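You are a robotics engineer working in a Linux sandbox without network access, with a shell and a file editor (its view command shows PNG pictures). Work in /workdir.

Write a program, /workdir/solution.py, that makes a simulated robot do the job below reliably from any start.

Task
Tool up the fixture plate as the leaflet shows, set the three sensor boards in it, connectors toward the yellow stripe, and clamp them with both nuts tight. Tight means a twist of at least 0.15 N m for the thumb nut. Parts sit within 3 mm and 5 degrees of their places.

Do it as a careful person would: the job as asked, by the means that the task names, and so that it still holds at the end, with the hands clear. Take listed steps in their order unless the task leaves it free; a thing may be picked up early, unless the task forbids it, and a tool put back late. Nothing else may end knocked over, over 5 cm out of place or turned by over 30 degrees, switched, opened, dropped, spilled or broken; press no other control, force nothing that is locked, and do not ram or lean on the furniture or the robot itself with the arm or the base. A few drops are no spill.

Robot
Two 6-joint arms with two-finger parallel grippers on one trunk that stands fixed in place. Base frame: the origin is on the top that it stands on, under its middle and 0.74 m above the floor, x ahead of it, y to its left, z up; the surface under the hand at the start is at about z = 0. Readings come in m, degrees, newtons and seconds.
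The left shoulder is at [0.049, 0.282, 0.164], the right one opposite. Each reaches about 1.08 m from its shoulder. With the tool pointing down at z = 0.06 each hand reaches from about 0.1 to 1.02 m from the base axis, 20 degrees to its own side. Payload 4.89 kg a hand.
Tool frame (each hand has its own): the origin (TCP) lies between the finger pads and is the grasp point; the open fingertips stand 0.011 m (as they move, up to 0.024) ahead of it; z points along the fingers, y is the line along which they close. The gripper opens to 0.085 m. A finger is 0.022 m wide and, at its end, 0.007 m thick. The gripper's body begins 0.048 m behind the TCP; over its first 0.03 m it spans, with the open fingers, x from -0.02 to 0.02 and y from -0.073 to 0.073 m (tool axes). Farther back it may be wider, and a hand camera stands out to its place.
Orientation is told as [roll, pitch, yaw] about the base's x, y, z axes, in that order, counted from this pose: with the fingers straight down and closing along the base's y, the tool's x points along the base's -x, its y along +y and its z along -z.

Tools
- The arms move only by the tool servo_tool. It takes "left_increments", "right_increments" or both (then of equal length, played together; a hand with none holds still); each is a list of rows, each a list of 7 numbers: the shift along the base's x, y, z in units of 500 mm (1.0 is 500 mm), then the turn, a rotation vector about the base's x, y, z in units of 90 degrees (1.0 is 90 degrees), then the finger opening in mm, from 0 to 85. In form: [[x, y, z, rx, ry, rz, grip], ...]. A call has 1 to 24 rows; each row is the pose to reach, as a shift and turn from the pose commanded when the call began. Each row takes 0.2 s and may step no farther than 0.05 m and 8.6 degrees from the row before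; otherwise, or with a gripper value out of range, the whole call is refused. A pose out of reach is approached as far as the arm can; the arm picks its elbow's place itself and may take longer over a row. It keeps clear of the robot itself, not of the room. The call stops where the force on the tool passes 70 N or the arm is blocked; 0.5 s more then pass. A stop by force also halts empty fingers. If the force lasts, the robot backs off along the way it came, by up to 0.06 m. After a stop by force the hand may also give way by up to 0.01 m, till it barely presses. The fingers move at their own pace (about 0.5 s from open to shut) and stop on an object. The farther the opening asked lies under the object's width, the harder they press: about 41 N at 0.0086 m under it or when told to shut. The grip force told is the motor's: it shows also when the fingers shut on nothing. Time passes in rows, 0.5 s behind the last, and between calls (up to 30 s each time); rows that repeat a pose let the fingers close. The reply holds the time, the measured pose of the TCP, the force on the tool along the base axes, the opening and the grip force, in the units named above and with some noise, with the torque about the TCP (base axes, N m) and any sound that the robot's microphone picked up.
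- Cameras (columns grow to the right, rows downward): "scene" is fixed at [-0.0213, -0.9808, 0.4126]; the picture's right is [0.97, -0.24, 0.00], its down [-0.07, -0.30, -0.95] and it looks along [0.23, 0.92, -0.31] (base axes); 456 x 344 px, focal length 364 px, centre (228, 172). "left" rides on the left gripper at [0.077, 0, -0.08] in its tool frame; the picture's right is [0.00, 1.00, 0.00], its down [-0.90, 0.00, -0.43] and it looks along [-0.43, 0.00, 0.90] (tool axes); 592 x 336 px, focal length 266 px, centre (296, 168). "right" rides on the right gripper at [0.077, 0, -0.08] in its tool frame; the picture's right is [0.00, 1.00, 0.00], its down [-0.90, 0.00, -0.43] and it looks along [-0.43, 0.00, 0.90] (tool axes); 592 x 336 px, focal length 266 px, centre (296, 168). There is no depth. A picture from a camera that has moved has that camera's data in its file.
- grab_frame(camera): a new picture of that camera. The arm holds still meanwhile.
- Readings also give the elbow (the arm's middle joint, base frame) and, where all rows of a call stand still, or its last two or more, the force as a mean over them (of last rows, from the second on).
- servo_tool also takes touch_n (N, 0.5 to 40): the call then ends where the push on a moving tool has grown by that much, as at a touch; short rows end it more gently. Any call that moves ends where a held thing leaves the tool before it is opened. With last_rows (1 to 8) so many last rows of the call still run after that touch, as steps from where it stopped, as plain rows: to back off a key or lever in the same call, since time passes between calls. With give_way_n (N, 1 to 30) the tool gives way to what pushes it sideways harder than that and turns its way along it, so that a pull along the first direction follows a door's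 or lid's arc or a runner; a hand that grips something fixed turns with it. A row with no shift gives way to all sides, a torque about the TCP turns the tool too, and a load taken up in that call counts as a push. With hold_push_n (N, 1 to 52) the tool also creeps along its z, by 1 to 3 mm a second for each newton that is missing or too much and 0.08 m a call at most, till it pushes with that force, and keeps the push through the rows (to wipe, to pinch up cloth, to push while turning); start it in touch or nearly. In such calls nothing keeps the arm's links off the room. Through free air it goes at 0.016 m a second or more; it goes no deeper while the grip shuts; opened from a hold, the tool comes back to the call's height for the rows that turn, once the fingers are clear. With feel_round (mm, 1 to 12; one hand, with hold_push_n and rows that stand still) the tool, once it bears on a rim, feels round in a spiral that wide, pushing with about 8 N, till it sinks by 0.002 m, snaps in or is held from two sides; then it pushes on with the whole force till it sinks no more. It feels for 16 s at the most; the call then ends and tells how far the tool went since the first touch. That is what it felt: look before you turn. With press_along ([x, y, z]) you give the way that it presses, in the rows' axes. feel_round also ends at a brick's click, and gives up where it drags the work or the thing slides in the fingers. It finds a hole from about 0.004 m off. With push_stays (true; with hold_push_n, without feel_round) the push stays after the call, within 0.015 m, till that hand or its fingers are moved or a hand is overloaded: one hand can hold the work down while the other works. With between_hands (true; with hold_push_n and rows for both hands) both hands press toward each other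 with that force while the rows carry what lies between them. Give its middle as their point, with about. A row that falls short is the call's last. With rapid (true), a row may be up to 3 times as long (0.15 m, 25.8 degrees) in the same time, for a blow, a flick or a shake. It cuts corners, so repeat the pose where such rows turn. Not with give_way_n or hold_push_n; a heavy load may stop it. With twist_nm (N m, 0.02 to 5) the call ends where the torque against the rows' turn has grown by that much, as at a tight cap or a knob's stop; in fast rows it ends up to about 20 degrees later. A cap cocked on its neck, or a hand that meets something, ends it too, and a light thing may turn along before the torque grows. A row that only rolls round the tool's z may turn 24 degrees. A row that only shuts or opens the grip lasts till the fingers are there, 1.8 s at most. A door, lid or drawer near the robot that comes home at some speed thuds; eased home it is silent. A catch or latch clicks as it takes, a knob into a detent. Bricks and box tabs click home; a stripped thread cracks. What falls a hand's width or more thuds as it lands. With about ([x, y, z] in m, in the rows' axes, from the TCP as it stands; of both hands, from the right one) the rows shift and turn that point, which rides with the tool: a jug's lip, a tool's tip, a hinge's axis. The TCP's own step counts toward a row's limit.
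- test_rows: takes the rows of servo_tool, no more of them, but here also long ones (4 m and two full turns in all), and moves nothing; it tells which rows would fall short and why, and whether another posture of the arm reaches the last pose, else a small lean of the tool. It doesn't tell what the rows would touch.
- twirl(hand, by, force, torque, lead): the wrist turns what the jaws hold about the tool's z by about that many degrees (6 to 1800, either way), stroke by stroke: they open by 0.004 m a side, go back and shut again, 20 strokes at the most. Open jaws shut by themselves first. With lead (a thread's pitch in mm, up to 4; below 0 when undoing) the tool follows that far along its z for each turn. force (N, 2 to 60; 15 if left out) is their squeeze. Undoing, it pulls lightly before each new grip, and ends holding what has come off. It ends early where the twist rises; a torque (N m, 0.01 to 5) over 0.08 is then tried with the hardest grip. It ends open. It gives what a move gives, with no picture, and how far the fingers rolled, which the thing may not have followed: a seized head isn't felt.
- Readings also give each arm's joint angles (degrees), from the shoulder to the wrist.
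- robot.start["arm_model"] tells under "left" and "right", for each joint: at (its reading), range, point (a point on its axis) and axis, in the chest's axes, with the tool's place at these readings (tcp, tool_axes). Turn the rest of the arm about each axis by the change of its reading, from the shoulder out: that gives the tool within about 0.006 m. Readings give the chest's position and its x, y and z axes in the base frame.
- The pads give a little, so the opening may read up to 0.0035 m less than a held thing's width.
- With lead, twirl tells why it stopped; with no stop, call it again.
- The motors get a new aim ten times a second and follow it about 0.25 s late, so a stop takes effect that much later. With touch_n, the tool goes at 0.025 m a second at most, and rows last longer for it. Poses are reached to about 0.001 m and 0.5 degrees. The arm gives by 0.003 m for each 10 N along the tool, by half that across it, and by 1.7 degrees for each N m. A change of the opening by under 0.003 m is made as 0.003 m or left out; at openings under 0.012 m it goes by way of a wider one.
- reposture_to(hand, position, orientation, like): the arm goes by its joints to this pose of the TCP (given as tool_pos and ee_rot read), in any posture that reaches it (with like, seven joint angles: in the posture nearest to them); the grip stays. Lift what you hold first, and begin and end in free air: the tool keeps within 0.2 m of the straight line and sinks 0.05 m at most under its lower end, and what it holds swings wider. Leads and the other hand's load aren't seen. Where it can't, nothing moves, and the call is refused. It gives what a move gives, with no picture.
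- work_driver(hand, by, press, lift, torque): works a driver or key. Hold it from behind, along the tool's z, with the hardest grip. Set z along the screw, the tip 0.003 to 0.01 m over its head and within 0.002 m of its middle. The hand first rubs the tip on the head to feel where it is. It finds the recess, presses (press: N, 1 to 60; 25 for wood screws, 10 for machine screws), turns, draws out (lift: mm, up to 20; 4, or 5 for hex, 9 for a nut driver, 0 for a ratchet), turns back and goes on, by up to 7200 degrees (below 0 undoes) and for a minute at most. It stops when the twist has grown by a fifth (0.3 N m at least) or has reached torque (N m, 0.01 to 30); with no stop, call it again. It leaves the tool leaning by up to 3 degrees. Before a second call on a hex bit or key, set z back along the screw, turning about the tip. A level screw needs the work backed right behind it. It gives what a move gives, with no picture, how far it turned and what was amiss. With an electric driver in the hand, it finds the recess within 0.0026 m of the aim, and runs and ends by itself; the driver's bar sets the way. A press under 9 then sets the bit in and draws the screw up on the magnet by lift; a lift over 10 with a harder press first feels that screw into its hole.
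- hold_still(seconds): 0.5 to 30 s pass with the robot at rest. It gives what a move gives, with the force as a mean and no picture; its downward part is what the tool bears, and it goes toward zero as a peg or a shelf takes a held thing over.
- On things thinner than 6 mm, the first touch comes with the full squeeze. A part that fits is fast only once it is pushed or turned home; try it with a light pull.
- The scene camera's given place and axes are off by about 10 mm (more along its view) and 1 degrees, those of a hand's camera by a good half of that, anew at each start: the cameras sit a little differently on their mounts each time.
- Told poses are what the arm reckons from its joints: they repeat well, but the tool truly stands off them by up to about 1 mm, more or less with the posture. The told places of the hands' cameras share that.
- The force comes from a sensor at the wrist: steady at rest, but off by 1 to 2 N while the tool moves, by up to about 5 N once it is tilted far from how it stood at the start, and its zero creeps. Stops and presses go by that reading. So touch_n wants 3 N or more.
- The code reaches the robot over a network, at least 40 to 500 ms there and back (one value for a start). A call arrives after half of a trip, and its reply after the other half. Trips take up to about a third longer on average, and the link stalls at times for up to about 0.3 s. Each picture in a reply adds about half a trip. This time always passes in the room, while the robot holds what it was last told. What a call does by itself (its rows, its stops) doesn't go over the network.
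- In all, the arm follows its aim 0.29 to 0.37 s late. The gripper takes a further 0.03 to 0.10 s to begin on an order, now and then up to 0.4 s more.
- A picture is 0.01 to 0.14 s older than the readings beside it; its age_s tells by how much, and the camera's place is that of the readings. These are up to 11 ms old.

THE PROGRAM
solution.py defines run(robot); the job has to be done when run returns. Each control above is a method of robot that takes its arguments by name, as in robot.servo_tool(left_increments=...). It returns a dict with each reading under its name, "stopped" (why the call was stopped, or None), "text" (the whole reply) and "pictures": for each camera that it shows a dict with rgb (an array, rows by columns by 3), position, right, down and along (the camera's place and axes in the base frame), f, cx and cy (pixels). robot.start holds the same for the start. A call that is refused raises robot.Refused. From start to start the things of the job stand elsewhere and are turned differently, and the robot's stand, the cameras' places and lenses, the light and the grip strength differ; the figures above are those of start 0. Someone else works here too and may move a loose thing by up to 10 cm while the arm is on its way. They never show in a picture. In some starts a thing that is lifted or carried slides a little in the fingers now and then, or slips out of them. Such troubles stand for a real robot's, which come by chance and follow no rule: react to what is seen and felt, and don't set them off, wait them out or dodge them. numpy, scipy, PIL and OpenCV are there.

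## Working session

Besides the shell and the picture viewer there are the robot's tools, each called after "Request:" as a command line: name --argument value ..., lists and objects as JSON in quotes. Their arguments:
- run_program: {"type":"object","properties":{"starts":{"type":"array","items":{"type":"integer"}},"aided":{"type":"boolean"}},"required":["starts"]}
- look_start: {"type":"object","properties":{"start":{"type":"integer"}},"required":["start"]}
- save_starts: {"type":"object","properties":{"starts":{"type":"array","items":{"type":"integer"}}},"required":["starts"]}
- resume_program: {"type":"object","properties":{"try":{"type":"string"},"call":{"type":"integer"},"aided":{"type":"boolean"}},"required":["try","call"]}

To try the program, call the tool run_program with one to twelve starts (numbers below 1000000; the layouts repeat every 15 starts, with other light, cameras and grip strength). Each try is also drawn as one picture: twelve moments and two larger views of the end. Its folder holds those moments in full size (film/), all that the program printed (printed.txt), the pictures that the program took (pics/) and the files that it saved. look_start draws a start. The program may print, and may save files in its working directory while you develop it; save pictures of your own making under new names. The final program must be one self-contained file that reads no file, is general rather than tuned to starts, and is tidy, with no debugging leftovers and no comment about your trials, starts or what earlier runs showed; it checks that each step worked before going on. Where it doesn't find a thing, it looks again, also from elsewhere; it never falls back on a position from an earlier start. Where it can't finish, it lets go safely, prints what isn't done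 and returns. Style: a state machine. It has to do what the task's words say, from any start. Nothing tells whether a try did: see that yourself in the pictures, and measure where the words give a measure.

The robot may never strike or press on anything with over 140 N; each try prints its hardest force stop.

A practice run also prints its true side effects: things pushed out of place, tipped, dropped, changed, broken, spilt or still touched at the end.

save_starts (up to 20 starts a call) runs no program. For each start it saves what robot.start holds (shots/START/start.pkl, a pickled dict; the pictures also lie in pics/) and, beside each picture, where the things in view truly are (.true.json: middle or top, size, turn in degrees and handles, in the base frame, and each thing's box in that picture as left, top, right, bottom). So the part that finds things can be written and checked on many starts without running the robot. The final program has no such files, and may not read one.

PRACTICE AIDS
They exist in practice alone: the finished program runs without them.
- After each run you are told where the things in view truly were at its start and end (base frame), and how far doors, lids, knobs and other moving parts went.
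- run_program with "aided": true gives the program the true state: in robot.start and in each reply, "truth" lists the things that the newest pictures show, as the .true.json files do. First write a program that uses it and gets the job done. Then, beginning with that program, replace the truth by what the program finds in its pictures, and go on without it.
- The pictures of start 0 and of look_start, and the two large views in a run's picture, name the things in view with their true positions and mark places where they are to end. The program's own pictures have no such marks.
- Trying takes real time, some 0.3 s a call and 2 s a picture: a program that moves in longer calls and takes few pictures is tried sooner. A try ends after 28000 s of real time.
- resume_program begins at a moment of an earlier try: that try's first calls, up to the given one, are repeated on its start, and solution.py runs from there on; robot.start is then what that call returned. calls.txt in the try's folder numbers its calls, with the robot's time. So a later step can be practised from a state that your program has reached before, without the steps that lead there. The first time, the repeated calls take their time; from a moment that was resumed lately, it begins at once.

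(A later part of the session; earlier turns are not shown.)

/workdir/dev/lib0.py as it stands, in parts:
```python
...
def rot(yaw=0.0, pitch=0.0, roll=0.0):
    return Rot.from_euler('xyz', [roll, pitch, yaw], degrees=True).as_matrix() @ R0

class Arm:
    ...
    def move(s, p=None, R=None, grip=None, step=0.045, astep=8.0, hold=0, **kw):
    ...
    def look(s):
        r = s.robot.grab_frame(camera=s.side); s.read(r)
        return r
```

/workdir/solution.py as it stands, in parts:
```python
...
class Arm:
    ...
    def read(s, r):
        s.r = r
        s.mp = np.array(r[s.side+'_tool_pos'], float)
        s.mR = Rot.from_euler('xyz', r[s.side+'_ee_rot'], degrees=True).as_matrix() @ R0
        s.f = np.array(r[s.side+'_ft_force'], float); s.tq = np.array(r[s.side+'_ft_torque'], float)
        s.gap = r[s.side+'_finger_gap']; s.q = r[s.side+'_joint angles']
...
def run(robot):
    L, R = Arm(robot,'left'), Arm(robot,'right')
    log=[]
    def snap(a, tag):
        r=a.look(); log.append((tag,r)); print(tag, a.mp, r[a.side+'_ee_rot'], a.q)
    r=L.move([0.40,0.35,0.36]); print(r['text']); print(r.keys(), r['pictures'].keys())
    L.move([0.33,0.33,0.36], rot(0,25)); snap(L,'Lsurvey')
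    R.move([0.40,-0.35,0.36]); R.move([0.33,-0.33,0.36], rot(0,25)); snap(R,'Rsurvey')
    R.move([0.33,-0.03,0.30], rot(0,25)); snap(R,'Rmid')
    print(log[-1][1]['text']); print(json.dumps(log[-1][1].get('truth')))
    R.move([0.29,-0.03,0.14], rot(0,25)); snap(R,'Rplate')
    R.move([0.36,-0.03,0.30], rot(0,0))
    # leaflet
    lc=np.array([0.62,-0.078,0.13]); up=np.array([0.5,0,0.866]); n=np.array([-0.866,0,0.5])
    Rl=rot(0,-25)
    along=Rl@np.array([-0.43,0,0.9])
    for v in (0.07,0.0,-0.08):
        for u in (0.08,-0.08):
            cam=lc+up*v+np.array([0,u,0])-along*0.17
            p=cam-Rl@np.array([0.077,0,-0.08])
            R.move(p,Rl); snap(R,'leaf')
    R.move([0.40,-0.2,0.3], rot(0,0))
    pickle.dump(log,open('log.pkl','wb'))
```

Request:
run_program --starts '[0]' --aided true

```text
start 0: the program crashed; ended at 4 s after 3 calls; force stops 0; side effects: none; picture: runs/003_start0/film.png
truly, at the start (base frame, m): stop block middle [0.369, 0.203, 0.011], turned 153.0 degrees; sensor board middle [0.287, 0.456, 0.006], turned -47.0 degrees; support pin middle [0.37, -0.32, 0.012], turned 98.0 degrees; stop block middle [0.54, 0.203, 0.011], turned 36.0 degrees; stop block middle [0.452, 0.247, 0.011], turned 107.0 degrees; support pin middle [0.441, -0.493, 0.012], turned 16.0 degrees; stop block middle [0.356, 0.31, 0.011], turned 25.0 degrees; stop block middle [0.46, 0.388, 0.011], turned -97.0 degrees; sensor board middle [0.479, 0.054, 0.006], turned -29.0 degrees; hold-down bar middle [0.369, -0.235, 0.008], turned 3.0 degrees; spacer sleeve middle [0.431, -0.393, 0.01], turned 115.0 degrees; spacer sleeve middle [0.45, -0.156, 0.01], turned 66.0 degrees; thumb nut middle [0.347, -0.382, 0.01], turned -109.0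 degrees; thumb nut middle [0.408, -0.064, 0.01], turned 159.0 degrees; leaflet middle [0.639, -0.078, 0.133], turned -89.0 degrees; black antistatic tote middle [0.61, 0.39, 0.028], turned -90.0 degrees
truly, at the end (base frame, m): stop block middle [0.116, 0.295, 0.011], turned -84.0 degrees; stop block middle [0.369, 0.203, 0.011], turned 153.0 degrees; sensor board middle [0.287, 0.456, 0.006], turned -47.0 degrees; support pin middle [0.37, -0.32, 0.012], turned 98.0 degrees; stop block middle [0.54, 0.203, 0.011], turned 36.0 degrees; stop block middle [0.452, 0.247, 0.011], turned 107.0 degrees; sensor board middle [0.178, 0.077, 0.006], turned -159.0 degrees; support pin middle [0.441, -0.493, 0.012], turned 16.0 degrees; stop block middle [0.356, 0.31, 0.011], turned 25.0 degrees; stop block middle [0.46, 0.388, 0.011], turned -97.0 degrees; sensor board middle [0.479, 0.054, 0.006], turned -29.0 degrees; hold-down bar middle [0.369, -0.235, 0.008], turned 3.0 degrees; spacer sleeve middle [0.431, -0.393, 0.01], turned 115.0 degrees; spacer sleeve middle [0.45, -0.156, 0.01], turned 66.0 degrees; thumb nut middle [0.347, -0.382, 0.01], turned -109.0 degrees; thumb nut middle [0.408, -0.064, 0.01], turned 159.0 degrees
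time_s: 1.7
left_tool_pos: [0.3997, 0.3495, 0.3598]
left_ee_rot: [-0.3, 0.1, 0.1]
left_ft_force: [-0.6, -0.6, 0.0]
left_ft_torque: [0.1, -0.09, 0.0]
left_finger_gap: 0.0852
left_grasp_force: 0.1
left_joint angles: [-11.2, -23.4, 0.0, 106.3, 82.8, 89.7, -11.0]
left_elbow: [-0.104, 0.3809, 0.5541]
right_tool_pos: [0.5405, -0.1507, 0.3653]
right_ee_rot: [0.0, 0.0, 0.0]
right_ft_force: [-0.3, 0.2, 0.0]
right_ft_torque: [-0.02, -0.05, 0.0]
right_finger_gap: 0.0852
right_grasp_force: 0.1
right_joint angles: [15.2, 5.8, 0.0, 81.3, 87.0, 90.0, 15.2]
right_elbow: [0.0988, -0.4021, 0.5871]
left joints allow a turn about the tool's z of: [160.0, -180.0]
chest position: [-0.0, 0.0001, 0.164]
chest axes: [[1.0, 0.0001, 0.0], [-0.0001, 1.0, 0.0], [0.0, 0.0, 1.0]]
dict_keys(['stopped', 'text', 'time_s', 'left_tool_pos', 'left_ee_rot', 'left_ft_force', 'left_ft_torque', 'left_finger_gap', 'left_grasp_force', 'left_joint angles', 'left_elbow', 'right_tool_pos', 'right_ee_rot', 'right_ft_force', 'right_ft_torque', 'right_finger_gap', 'right_grasp_force', 'right_joint angles', 'right_elbow', "left joints allow a turn about the tool's z of", 'chest position', 'chest axes', 'truth', 'pictures']) dict_keys([])
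Traceback (most recent call last):
  File "solution.py", line 46, in run
    L.move([0.33,0.33,0.36], rot(0,25)); snap(L,'Lsurvey')
                                         ~~~~^^^^^^^^^^^^^
  File "solution.py", line 44, in snap
    r=a.look(); log.append((tag,r)); print(tag, a.mp, r[a.side+'_ee_rot'], a.q)
  File "solution.py", line 37, in look
    r = s.robot.grab_frame(camera=s.side); s.read(r)
                                           ~~~~~~^^^
  File "solution.py", line 16, in read
    s.mp = np.array(r[s.side+'_tool_pos'], float)
                    ~^^^^^^^^^^^^^^^^^^^^
KeyError: 'left_tool_pos'
```

```bash
cd /workdir; sed -i 's/r = s.robot.grab_frame(camera=s.side); s.read(r)/r = s.robot.grab_frame(camera=s.side)/' dev/lib0.py solution.py; sed -i "s/print(tag, a.mp, r\[a.side+'_ee_rot'\], a.q)/print(tag, a.mp, a.q, list(r.keys()))/; s/ print(r\['text'\]); print(r.keys(), r\['pictures'\].keys())//" solution.py; sed -i 's/print(json.dumps(log\[-1\]\[1\].get(.truth.)))/print([t for t in log[-1][1]["truth"] if t["name"] not in ("stop block","sensor board","support pin")])/' solution.py; grep -n "print" solution.py
```

```text
34:                print('STOP', r['stopped']); s.p, s.R = s.mp.copy(), s.mR.copy(); break
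44:        r=a.look(); log.append((tag,r)); print(tag, a.mp, a.q, list(r.keys()))
49:    print(log[-1][1]['text']); print([t for t in log[-1][1]["truth"] if t["name"] not in ("stop block","sensor board","support pin")])
```

Request:
run_program --starts '[0]' --aided true

```text
start 0: the program ran to its end; ended at 32 s after 24 calls; force stops 0; side effects: none; picture: runs/004_start0/film.png
truly, at the start (base frame, m): stop block middle [0.369, 0.203, 0.011], turned 153.0 degrees; sensor board middle [0.287, 0.456, 0.006], turned -47.0 degrees; support pin middle [0.37, -0.32, 0.012], turned 98.0 degrees; stop block middle [0.54, 0.203, 0.011], turned 36.0 degrees; stop block middle [0.452, 0.247, 0.011], turned 107.0 degrees; support pin middle [0.441, -0.493, 0.012], turned 16.0 degrees; stop block middle [0.356, 0.31, 0.011], turned 25.0 degrees; stop block middle [0.46, 0.388, 0.011], turned -97.0 degrees; sensor board middle [0.479, 0.054, 0.006], turned -29.0 degrees; hold-down bar middle [0.369, -0.235, 0.008], turned 3.0 degrees; spacer sleeve middle [0.431, -0.393, 0.01], turned 115.0 degrees; spacer sleeve middle [0.45, -0.156, 0.01], turned 66.0 degrees; thumb nut middle [0.347, -0.382, 0.01], turned -109.0 degrees; thumb nut middle [0.408, -0.064, 0.01], turned 159.0 degrees; leaflet middle [0.639, -0.078, 0.133], turned -89.0 degrees; black antistatic tote middle [0.61, 0.39, 0.028], turned -90.0 degrees
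truly, at the end (base frame, m): stop block middle [0.116, 0.295, 0.011], turned -84.0 degrees; stop block middle [0.369, 0.203, 0.011], turned 153.0 degrees; sensor board middle [0.287, 0.456, 0.006], turned -47.0 degrees; support pin middle [0.37, -0.32, 0.012], turned 98.0 degrees; stop block middle [0.54, 0.203, 0.011], turned 36.0 degrees; stop block middle [0.452, 0.247, 0.011], turned 107.0 degrees; sensor board middle [0.178, 0.077, 0.006], turned -159.0 degrees; support pin middle [0.441, -0.493, 0.012], turned 16.0 degrees; stop block middle [0.356, 0.31, 0.011], turned 25.0 degrees; stop block middle [0.46, 0.388, 0.011], turned -97.0 degrees; sensor board middle [0.479, 0.054, 0.006], turned -29.0 degrees; hold-down bar middle [0.369, -0.235, 0.008], turned 3.0 degrees; spacer sleeve middle [0.431, -0.393, 0.01], turned 115.0 degrees; spacer sleeve middle [0.45, -0.156, 0.01], turned 66.0 degrees; thumb nut middle [0.347, -0.382, 0.01], turned -109.0 degrees; thumb nut middle [0.408, -0.064, 0.01], turned 159.0 degrees
Lsurvey [0.3298 0.3299 0.3606] [-6.8, -16.7, 0.0, 99.2, 58.0, 93.0, -6.0] ['stopped', 'text', 'taken', 'truth', 'pictures']
Rsurvey [ 0.3294 -0.33    0.3604] [-6.8, -16.6, 0.0, 99.2, 57.8, 93.0, -6.2] ['stopped', 'text', 'taken', 'truth', 'pictures']
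Rmid [ 0.33   -0.0302  0.2999] [32.0, 5.4, 0.0, 89.2, 72.7, 77.2, 29.5] ['stopped', 'text', 'taken', 'truth', 'pictures']
taken
[{'name': 'hold-down bar', 'centre': [0.369, -0.235, 0.008], 'size': [0.302, 0.022, 0.015], 'yaw': 3.0, 'tilt': 0, 'foot_top_z': [0.0, 0.015]}, {'name': 'spacer sleeve', 'centre': [0.431, -0.393, 0.01], 'size': [0.018, 0.018, 0.019], 'yaw': 115.0, 'tilt': 0, 'foot_top_z': [0.0, 0.019]}, {'name': 'spacer sleeve', 'centre': [0.45, -0.156, 0.01], 'size': [0.018, 0.018, 0.019], 'yaw': 66.0, 'tilt': 0, 'foot_top_z': [0.0, 0.019]}, {'name': 'thumb nut', 'centre': [0.347, -0.382, 0.01], 'size': [0.026, 0.026, 0.02], 'yaw': -109.0, 'tilt': 0, 'foot_top_z': [0.0, 0.02]}]
Rplate [ 0.2896 -0.0306  0.1397] [34.4, 7.9, 0.0, 111.0, 97.7, 76.2, 31.8] ['stopped', 'text', 'taken', 'truth', 'pictures']
leaf [0.6278 0.0016 0.2583] [29.8, 20.4, 0.0, 87.7, 130.0, 102.1, 27.6] ['stopped', 'text', 'taken', 'truth', 'pictures']
leaf [ 0.6276 -0.1579  0.2584] [14.8, 8.4, 0.0, 103.8, 136.6, 96.0, 13.5] ['stopped', 'text', 'taken', 'truth', 'pictures']
leaf [0.5926 0.0018 0.1982] [31.7, 20.3, 0.0, 97.4, 139.4, 103.0, 29.4] ['stopped', 'text', 'taken', 'truth', 'pictures']
leaf [ 0.5931 -0.158   0.198 ] [15.8, 8.4, 0.0, 113.7, 146.5, 96.4, 14.5] ['stopped', 'text', 'taken', 'truth', 'pictures']
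leaf [0.5527 0.0026 0.1287] [33.8, 22.2, 0.0, 106.6, 150.0, 103.8, 31.4] ['stopped', 'text', 'taken', 'truth', 'pictures']
leaf [ 0.5526 -0.1582  0.1282] [17.2, 10.7, 0.0, 123.8, 158.7, 97.0, 15.7] ['stopped', 'text', 'taken', 'truth', 'pictures']
```

```bash
cd /workdir; ls runs/004_start0 runs/004_start0/pics; cat runs/004_start0/calls.txt | head -30; python3 - <<'E'
import pickle, numpy as np, cv2
from PIL import Image
log=pickle.load(open('runs/004_start0/log.pkl','rb'))
ims=[list(r['pictures'].values())[0]['rgb'] for t,r in log]
a=np.vstack([np.hstack(ims[0:2]),np.hstack(ims[2:4])])
Image.fromarray(cv2.resize(a,None,fx=1.5,fy=1.5,interpolation=cv2.INTER_CUBIC)).save('dev/a.png')
l=[cv2.rotate(i,cv2.ROTATE_180) for i in ims[4:]]
a=np.vstack([np.hstack(l[0:2]),np.hstack(l[2:4]),np.hstack(l[4:6])])
Image.fromarray(cv2.resize(a,None,fx=1.6,fy=1.6,interpolation=cv2.INTER_CUBIC)).save('dev/b.png')
E
```

```text
runs/004_start0:
calls.txt
film
film.png
log.pkl
pics
printed.txt
solution.py

runs/004_start0/pics:
000_left.json
000_left.png
000_right.json
000_right.png
000_scene.json
000_scene.png
003_left.json
003_left.png
007_right.json
007_right.png
009_right.json
009_right.png
012_right.json
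012_right.png
015_right.json
015_right.png
018_right.json
018_right.png
020_right.json
020_right.png
023_right.json
023_right.png
025_right.json
025_right.png
027_right.json
027_right.png
1 1.7 s servo_tool
2 3.5 s servo_tool
3 3.8 s grab_frame
4 6.1 s servo_tool
5 7.9 s servo_tool
6 8.2 s grab_frame
7 10.8 s servo_tool
8 11.1 s grab_frame
9 13.1 s servo_tool
10 13.4 s grab_frame
11 15.5 s servo_tool
12 17.9 s servo_tool
13 18.2 s grab_frame
14 20.2 s servo_tool
15 20.5 s grab_frame
16 22.4 s servo_tool
17 22.7 s grab_frame
18 24.7 s servo_tool
19 25.0 s grab_frame
20 26.9 s servo_tool
21 27.2 s grab_frame
22 29.2 s servo_tool
23 29.5 s grab_frame
24 32.0 s servo_tool
```

View /workdir/dev/a.png

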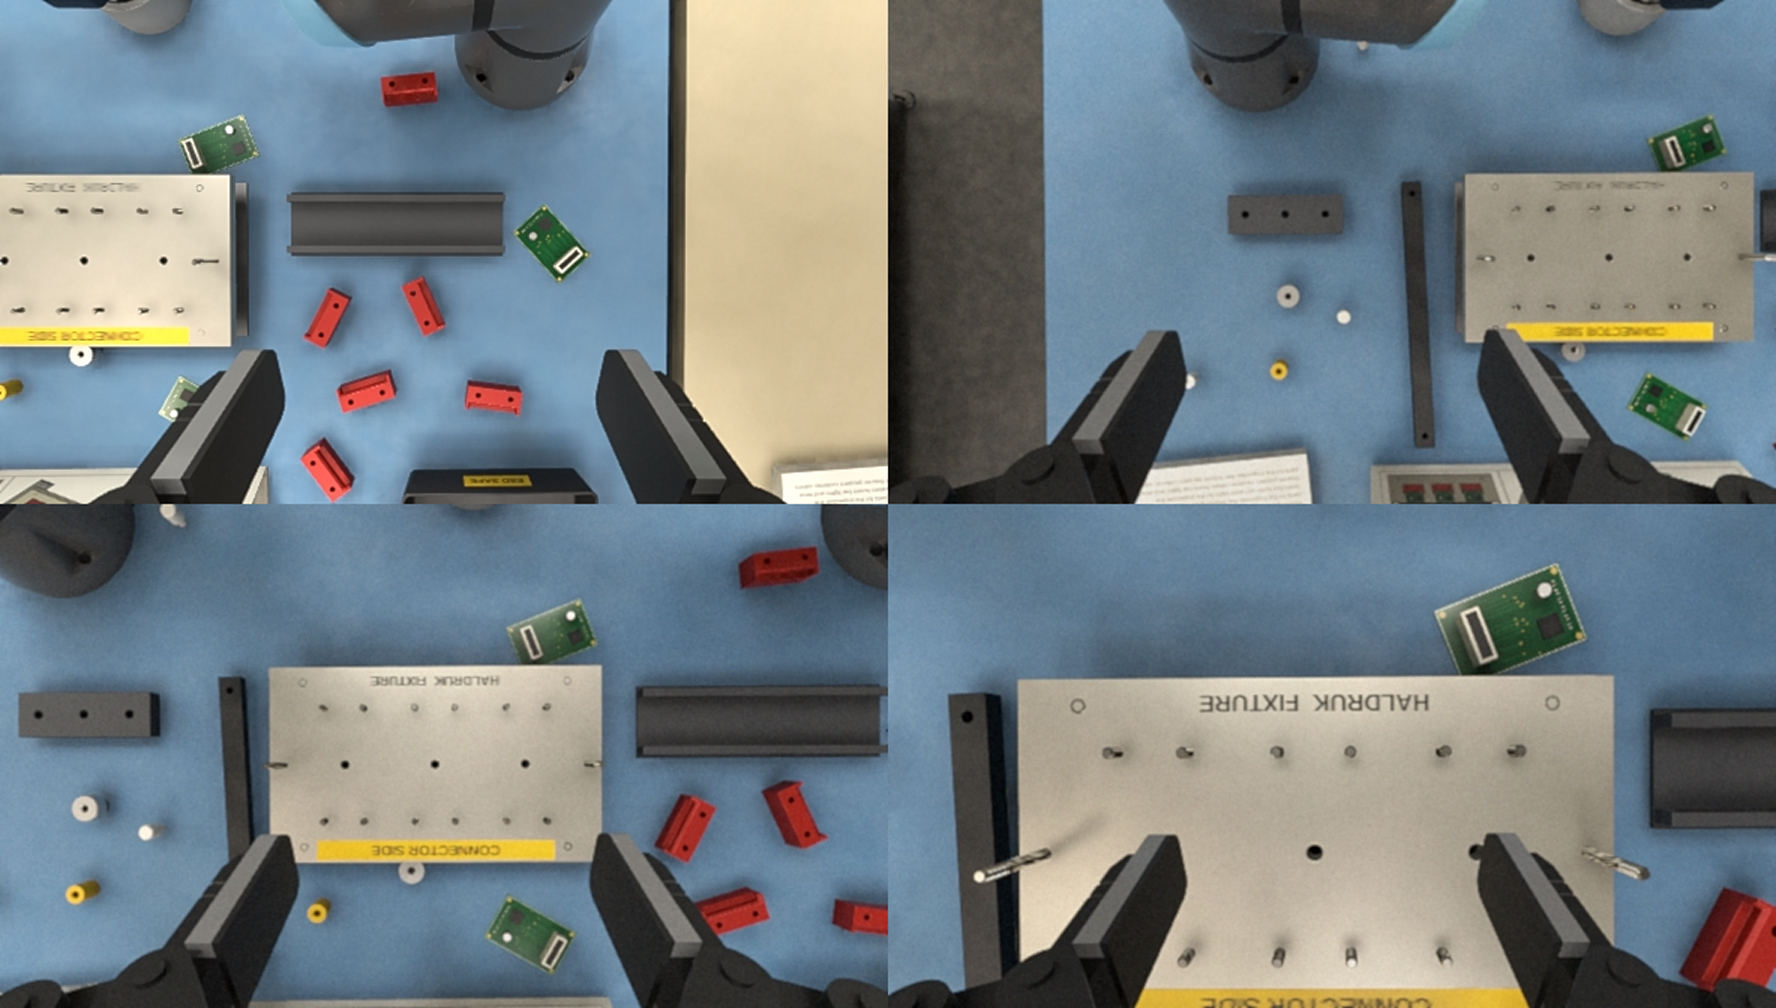

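View /workdir/dev/b.png

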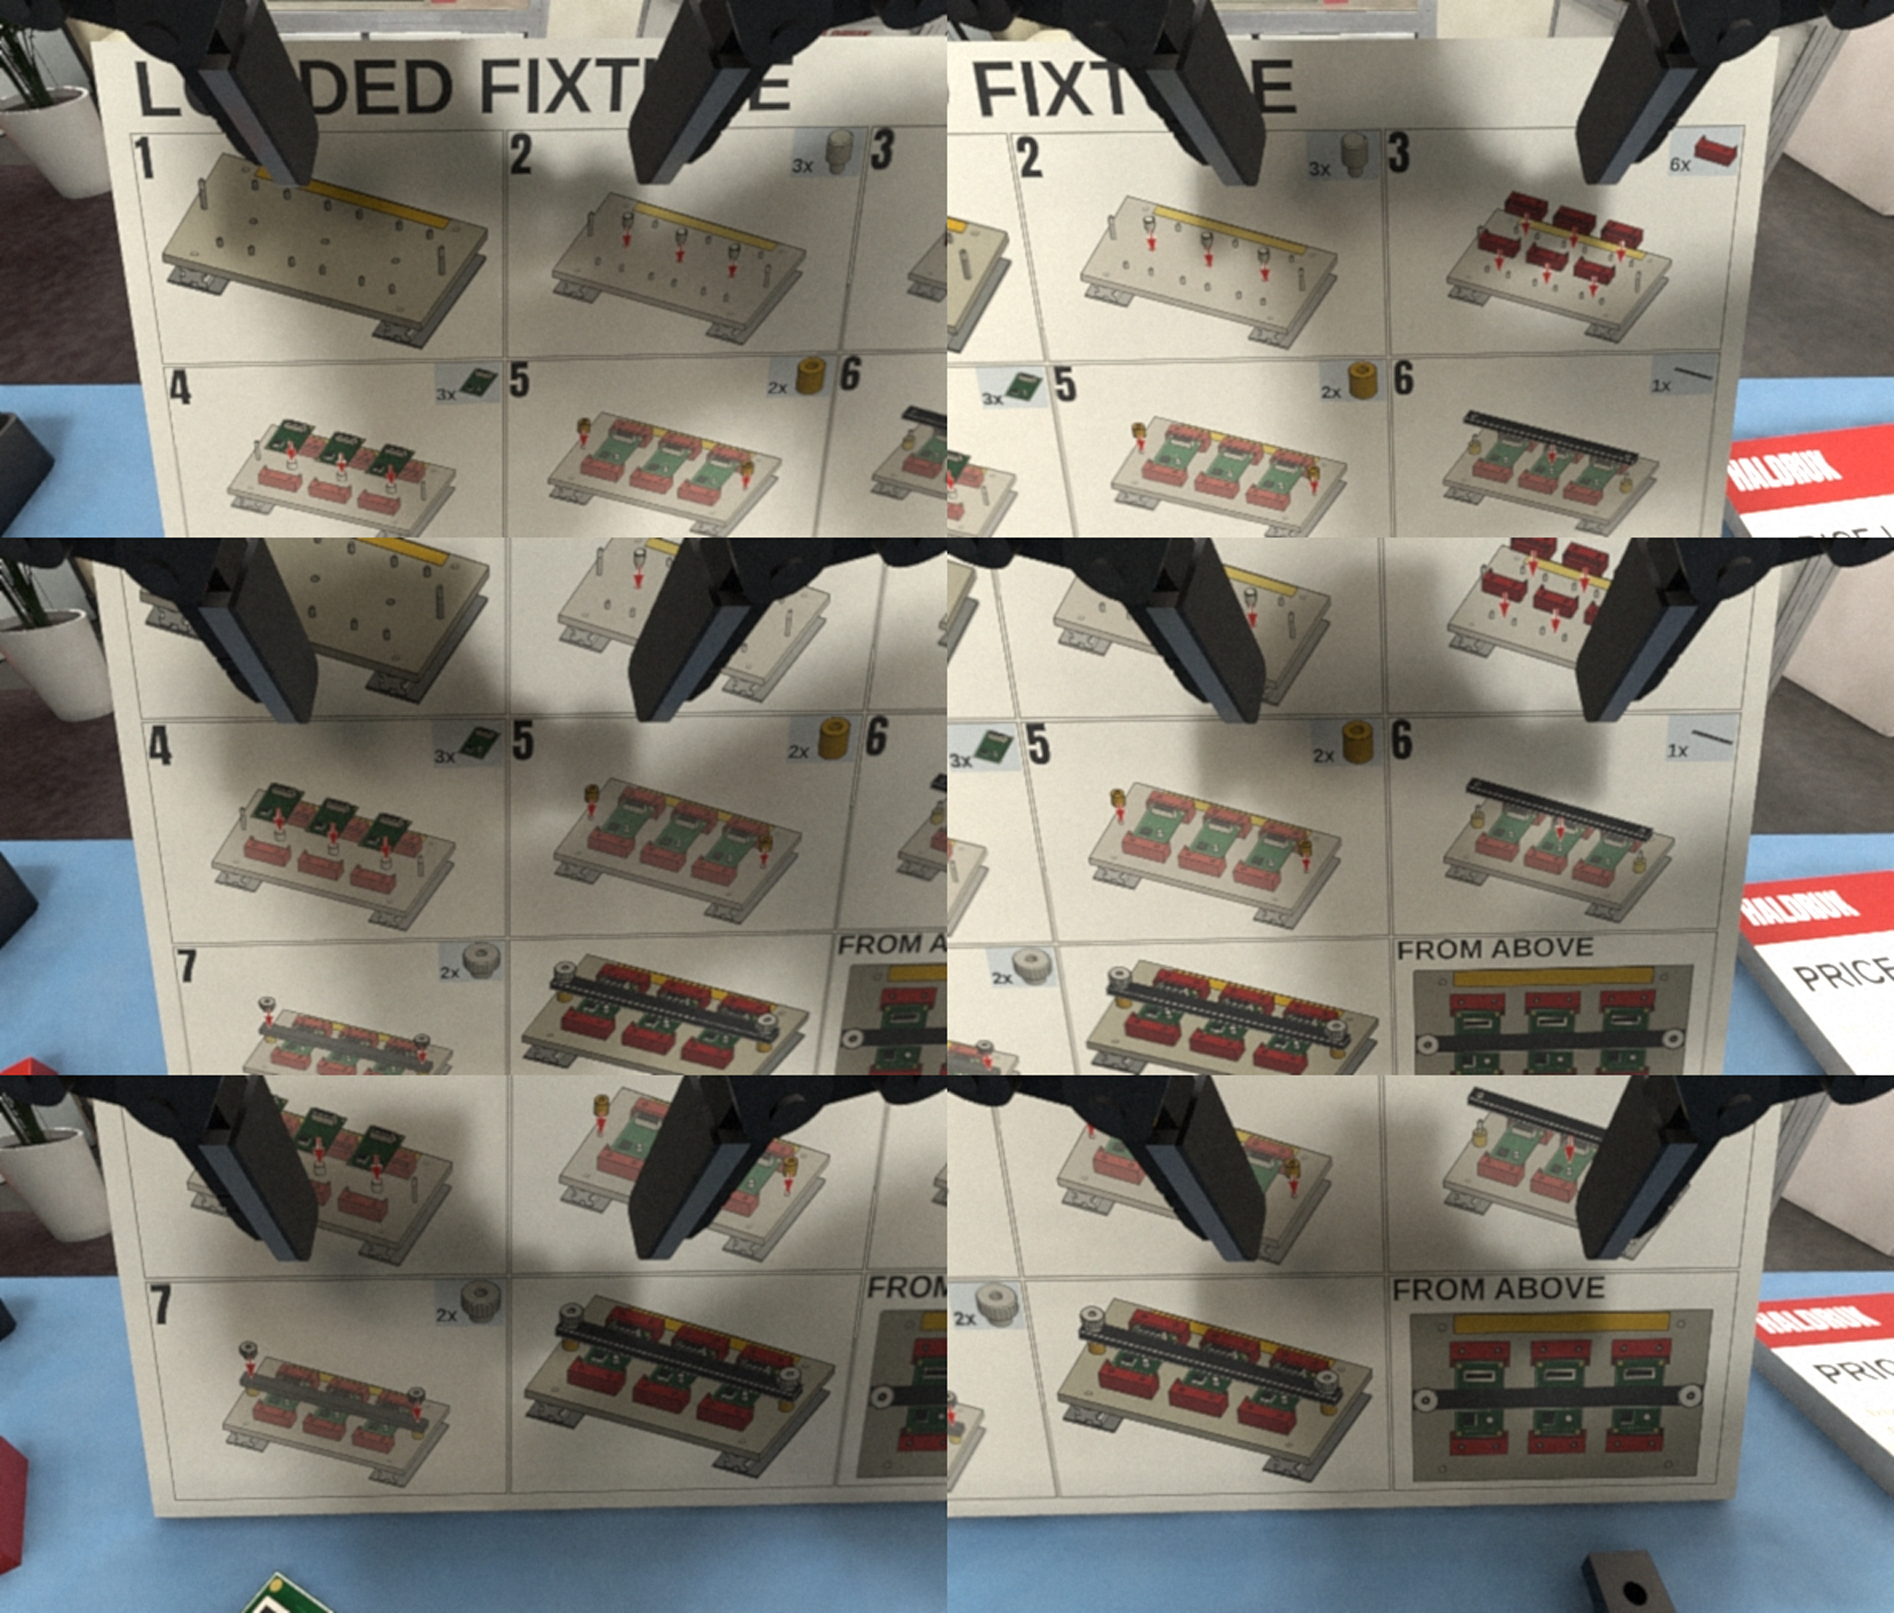

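```bash
cd /workdir; cat dev/lib0.py > solution.py; cat >> solution.py <<'E'

def campose(c, yaw, pitch):
    R=rot(yaw,pitch); return np.array(c)-R@np.array([0.077,0,-0.08]), R
def run(robot):
    L, R = Arm(robot,'left'), Arm(robot,'right')
    log=[]
    def snap(a, tag):
        r=a.look(); r['arm']=a.r; r['side']=a.side; log.append((tag,r))
    for a,s in ((L,1),(R,-1)):
        a.move([a.p[0]-0.05,a.p[1],0.40])
        a.move(*campose([0.42,0.28*s,0.48],0,25)); snap(a,'a')
        a.move(*campose([0.28,0.28*s,0.48],0,25)); snap(a,'b')
        a.move(*campose([0.35,0.62*s,0.48],0,25)); snap(a,'c')
        a.move(*campose([0.20,0.80*s,0.48],60*s,25)); snap(a,'d')
        print(a.q)
    for a,s in ((L,1),(R,-1)):
        a.move(*campose([0.35,0.62*s,0.48],0,25))
        a.move(*campose([0.28,0.0,0.40],0,25)); snap(a,'e')
        a.move(*campose([0.22,-0.1*s,0.40],0,40)); snap(a,'f')
        print(a.q)
        if s==1:
            t=robot.test_rows(left_increments=[list((np.array([0.06,-0.31,0.02])-a.p)/0.5)+list(Rot.from_matrix(rot(0,0)@a.R.T).as_rotvec(degrees=True)/90)+[85]])
            print(t)
        a.move(*campose([0.35,0.62*s,0.48],0,25))
        a.move(*campose([0.20,0.80*s,0.48],60*s,25))
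    pickle.dump(log,open('log.pkl','wb'))
E
```

```text
(no output)
```

Request:
run_program --starts '[0]' --aided true

```text
start 0: the program ran to its end; ended at 57 s after 33 calls; force stops 0; side effects: none; picture: runs/005_start0/film.png
truly, at the start (base frame, m): stop block middle [0.369, 0.203, 0.011], turned 153.0 degrees; sensor board middle [0.287, 0.456, 0.006], turned -47.0 degrees; support pin middle [0.37, -0.32, 0.012], turned 98.0 degrees; stop block middle [0.54, 0.203, 0.011], turned 36.0 degrees; stop block middle [0.452, 0.247, 0.011], turned 107.0 degrees; support pin middle [0.441, -0.493, 0.012], turned 16.0 degrees; stop block middle [0.356, 0.31, 0.011], turned 25.0 degrees; stop block middle [0.46, 0.388, 0.011], turned -97.0 degrees; sensor board middle [0.479, 0.054, 0.006], turned -29.0 degrees; hold-down bar middle [0.369, -0.235, 0.008], turned 3.0 degrees; spacer sleeve middle [0.431, -0.393, 0.01], turned 115.0 degrees; spacer sleeve middle [0.45, -0.156, 0.01], turned 66.0 degrees; thumb nut middle [0.347, -0.382, 0.01], turned -109.0 degrees; thumb nut middle [0.408, -0.064, 0.01], turned 159.0 degrees; leaflet middle [0.639, -0.078, 0.133], turned -89.0 degrees; black antistatic tote middle [0.61, 0.39, 0.028], turned -90.0 degrees
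truly, at the end (base frame, m): support pin middle [0.06, -0.296, 0.012], turned -142.0 degrees; stop block middle [0.116, 0.295, 0.011], turned -84.0 degrees; sensor board middle [0.287, 0.456, 0.006], turned -47.0 degrees; support pin middle [0.37, -0.32, 0.012], turned 98.0 degrees; sensor board middle [0.178, 0.077, 0.006], turned -159.0 degrees; support pin middle [0.441, -0.493, 0.012], turned 16.0 degrees; hold-down bar middle [0.369, -0.235, 0.008], turned 3.0 degrees; spacer sleeve middle [0.431, -0.393, 0.01], turned 115.0 degrees; spacer sleeve middle [0.45, -0.156, 0.01], turned 66.0 degrees; thumb nut middle [0.347, -0.382, 0.01], turned -109.0 degrees; spot lamp middle [0.43, 0.922, 0.03], turned -90.0 degrees
 from here)', 'left hand would fall short': 'row 1 (row 1: the arm would meet the other arm; short by 0.074 m and 8.0 degrees; no clear posture reaches the last pose from here)', 'truth': [{'name': 'support pin', 'centre': [0.06, -0.296, 0.012], 'size': [0.014, 0.014, 0.024], 'yaw': -142.0, 'tilt': 0, 'foot_top_z': [0.0, 0.024]}, {'name': 'stop block', 'centre': [0.116, 0.295, 0.011], 'size': [0.06, 0.026, 0.021], 'yaw': -84.0, 'tilt': 0, 'foot_top_z': [0.0, 0.021]}, {'name': 'stop block', 'centre': [0.369, 0.203, 0.011], 'size': [0.06, 0.026, 0.021], 'yaw': 153.0, 'tilt': 0, 'foot_top_z': [0.0, 0.021]}, {'name': 'sensor board', 'centre': [0.287, 0.456, 0.006], 'size': [0.05, 0.08, 0.012], 'yaw': -47.0, 'tilt': 0, 'foot_top_z': [0.0, 0.013]}, {'name': 'support pin', 'centre': [0.37, -0.32, 0.012], 'size': [0.014, 0.014, 0.024], 'yaw': 98.0, 'tilt': 0, 'foot_top_z': [0.0, 0.024]}, {'name': 'stop block', 'centre': [0.54, 0.203, 0.011], 'size': [0.06, 0.026, 0.021], 'yaw': 36.0, 'tilt': 0, 'foot_top_z': [0.0, 0.021]}, {'name': 'stop block', 'centre':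 [0.452, 0.247, 0.011], 'size': [0.06, 0.026, 0.021], 'yaw': 107.0, 'tilt': 0, 'foot_top_z': [0.0, 0.021]}, {'name': 'sensor board', 'centre': [0.178, 0.077, 0.006], 'size': [0.05, 0.08, 0.012], 'yaw': -159.0, 'tilt': 0, 'foot_top_z': [0.0, 0.013]}, {'name': 'support pin', 'centre': [0.441, -0.493, 0.012], 'size': [0.014, 0.014, 0.024], 'yaw': 16.0, 'tilt': 0, 'foot_top_z': [0.0, 0.024]}, {'name': 'stop block', 'centre': [0.356, 0.31, 0.011], 'size': [0.06, 0.026, 0.021], 'yaw': 25.0, 'tilt': 0, 'foot_top_z': [0.0, 0.021]}, {'name': 'stop block', 'centre': [0.46, 0.388, 0.011], 'size': [0.06, 0.026, 0.021], 'yaw': -97.0, 'tilt': 0, 'foot_top_z': [0.0, 0.021]}, {'name': 'sensor board', 'centre': [0.479, 0.054, 0.006], 'size': [0.05, 0.08, 0.012], 'yaw': -29.0, 'tilt': 0, 'foot_top_z': [0.0, 0.013]}, {'name': 'hold-down bar', 'centre': [0.369, -0.235, 0.008], 'size': [0.302, 0.022, 0.015], 'yaw': 3.0, 'tilt': 0, 'foot_top_z': [0.0, 0.015]}, {'name': 'spacer sleeve', 'centre': [0.431, -0.393, 0.01], 'size': [0.018, 0.018, 0.019], 'yaw': 115.0, 'tilt': 0, 'foot_top_z': [0.0, 0.019]}, {'name': 'spacer sleeve', 'centre': [0.45, -0.156, 0.01], 'size': [0.018, 0.018, 0.019], 'yaw': 66.0, 'tilt': 0, 'foot_top_z': [0.0, 0.019]}, {'name': 'thumb nut', 'centre': [0.347, -0.382, 0.01], 'size': [0.026, 0.026, 0.02], 'yaw': -109.0, 'tilt': 0, 'foot_top_z': [0.0, 0.02]}], 'pictures': {}}
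[45.6, 16.6, 0.0, 80.0, 66.3, 62.8, 38.1]
```

```bash
cd /workdir; cut -c1-600 runs/005_start0/printed.txt; cat > dev/show.py <<'E'
import pickle, numpy as np, cv2, sys
from PIL import Image
def sheet(ims, cols, out, scale=1.0, tags=None):
    ims=[np.ascontiguousarray(i).copy() for i in ims]
    if scale!=1: ims=[cv2.resize(i,None,fx=scale,fy=scale,interpolation=cv2.INTER_CUBIC if scale>1 else cv2.INTER_AREA) for i in ims]
    h=max(i.shape[0] for i in ims); w=max(i.shape[1] for i in ims)
    rows=(len(ims)+cols-1)//cols
    a=np.zeros((rows*h,cols*w,3),np.uint8)
    for k,i in enumerate(ims):
        if i.ndim==2: i=np.dstack([i]*3)
        if tags: cv2.putText(i,str(tags[k]),(3,13),0,0.45,(255,0,255),1)
        a[k//cols*h:k//cols*h+i.shape[0],k%cols*w:k%cols*w+i.shape[1]]=i
    Image.fromarray(a).save(out)
if __name__=='__main__':
    log=pickle.load(open(sys.argv[1]+'/log.pkl','rb'))
    if len(sys.argv)>4: log=[log[int(i)] for i in sys.argv[4].split(',')]
    sheet([list(r['pictures'].values())[0]['rgb'] for t,r in log],int(sys.argv[2]),'dev/a.png',float(sys.argv[3]),[t for t,r in log])
E
python3 dev/show.py runs/005_start0 3 0.85
```

```text
[-81.6, 6.0, 0.0, 77.0, 59.5, 99.0, -19.4]
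[-81.8, 5.9, 0.0, 77.1, 59.6, 98.7, -19.9]
[45.6, 16.7, 0.0, 80.0, 66.2, 62.9, 38.1]
{'stopped': None, 'text': 'left hand would fall short: row 1 (row 1: the arm would meet the other arm; short by 0.074 m and 8.0 degrees; no clear posture reaches the last pose from here)', 'left hand would fall short': 'row 1 (row 1: the arm would meet the other arm; short by 0.074 m and 8.0 degrees; no clear posture reaches the last pose from here)', 'truth': [{'name': 'support pin', 'centre': [0.06, -0.296, 0.012], 'size': [0.014, 0.014, 0.024], 'yaw': -142.0, 'tilt': 0, 'foot_top_z': [0.0, 0.024]}, {'name': 'stop block', 'centre': [0.116, 0.295, 0.011], 'size': [0.06, 0.026, 0.021], 'yaw': 
[45.6, 16.6, 0.0, 80.0, 66.3, 62.8, 38.1]
```

View /workdir/dev/a.png

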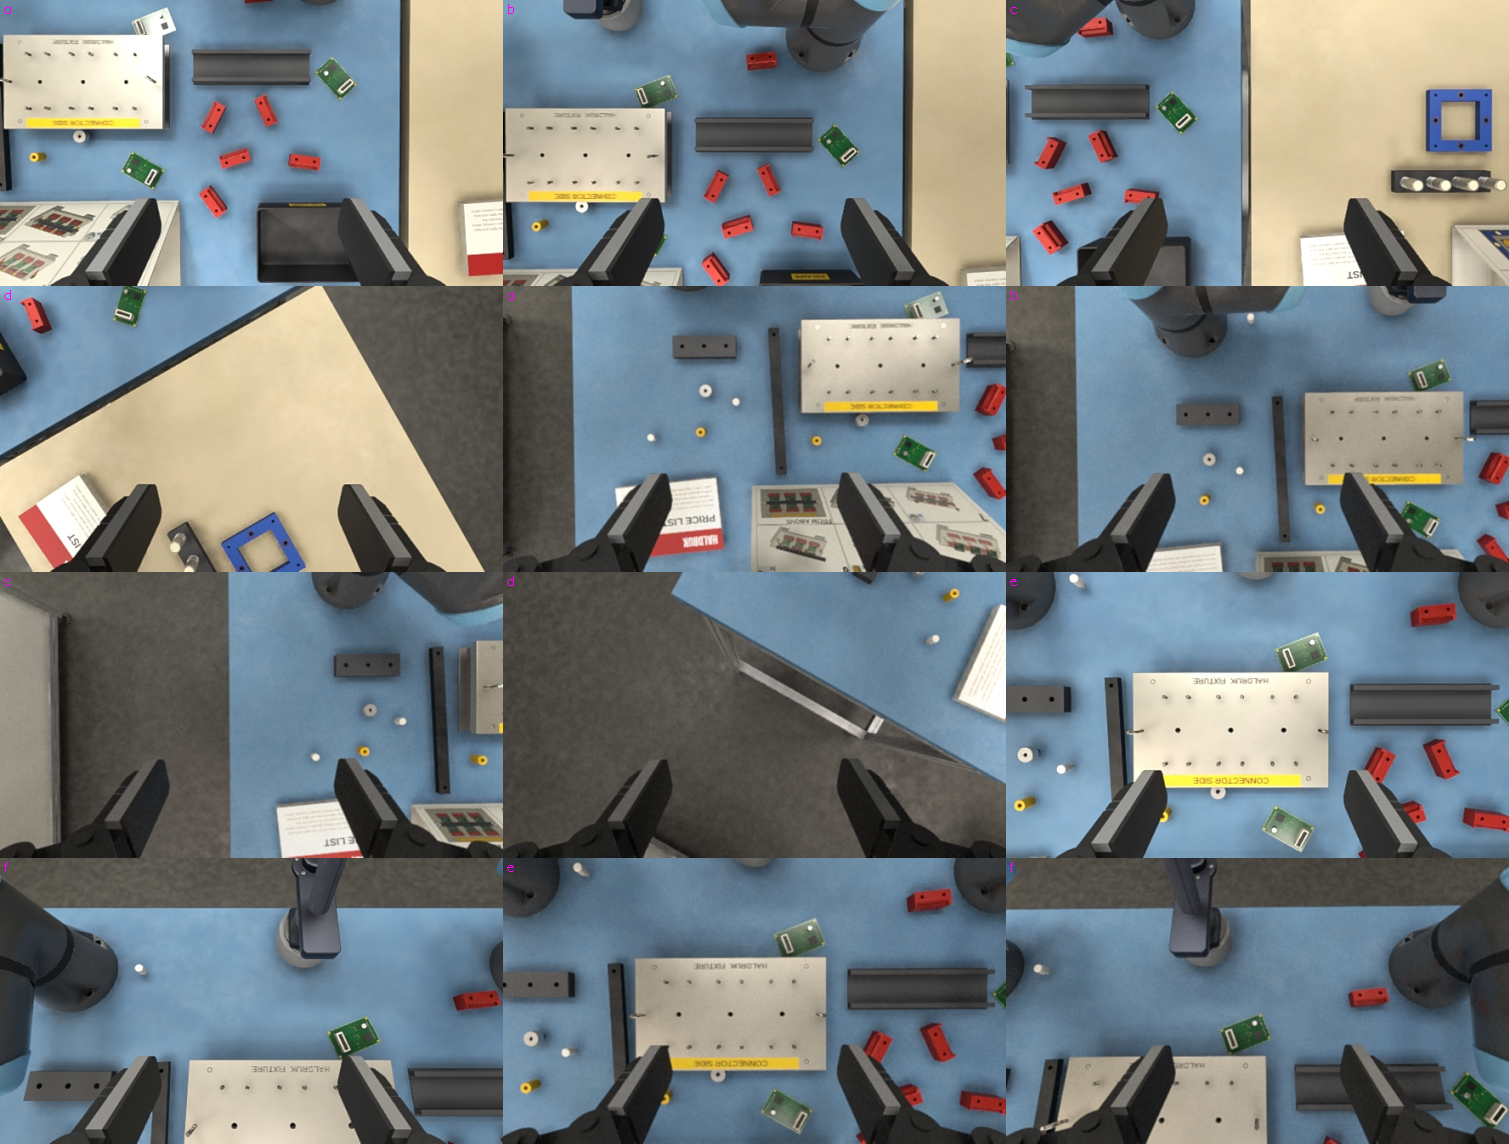

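```bash
cd /workdir; python3 - <<'E'
s=open('solution.py').read()
s=s.replace("a.move(*campose([0.20,0.80*s,0.48],60*s,25)); snap(a,'d')\n        print(a.q)","a.move(*campose([0.20,0.80*s,0.48],60*s,25))")
i=s.index("        print(a.q)\n        if s==1"); j=s.index("        a.move(*campose([0.35,0.62*s,0.48],0,25))\n        a.move(*campose([0.20,0.80*s,0.48],60*s,25))\n    pickle")
s=s[:i]+s[j:]
s=s.replace("""        a.move(*campose([0.35,0.62*s,0.48],0,25))
        a.move(*campose([0.20,0.80*s,0.48],60*s,25))
    pickle""","""        if s==1:
            a.move(*campose([0.35,0.62*s,0.48],0,25))
            a.move(*campose([0.20,0.80*s,0.48],60*s,25))
    pickle""")
open('solution.py','w').write(s)
E
tail -22 solution.py
```

```text
def campose(c, yaw, pitch):
    R=rot(yaw,pitch); return np.array(c)-R@np.array([0.077,0,-0.08]), R
def run(robot):
    L, R = Arm(robot,'left'), Arm(robot,'right')
    log=[]
    def snap(a, tag):
        r=a.look(); r['arm']=a.r; r['side']=a.side; log.append((tag,r))
    for a,s in ((L,1),(R,-1)):
        a.move([a.p[0]-0.05,a.p[1],0.40])
        a.move(*campose([0.42,0.28*s,0.48],0,25)); snap(a,'a')
        a.move(*campose([0.28,0.28*s,0.48],0,25)); snap(a,'b')
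        a.move(*campose([0.35,0.62*s,0.48],0,25)); snap(a,'c')
        a.move(*campose([0.20,0.80*s,0.48],60*s,25))
    for a,s in ((L,1),(R,-1)):
        a.move(*campose([0.35,0.62*s,0.48],0,25))
        a.move(*campose([0.28,0.0,0.40],0,25)); snap(a,'e')
        a.move(*campose([0.22,-0.1*s,0.40],0,40)); snap(a,'f')
        if s==1:
            a.move(*campose([0.35,0.62*s,0.48],0,25))
            a.move(*campose([0.20,0.80*s,0.48],60*s,25))
    pickle.dump(log,open('log.pkl','wb'))
```

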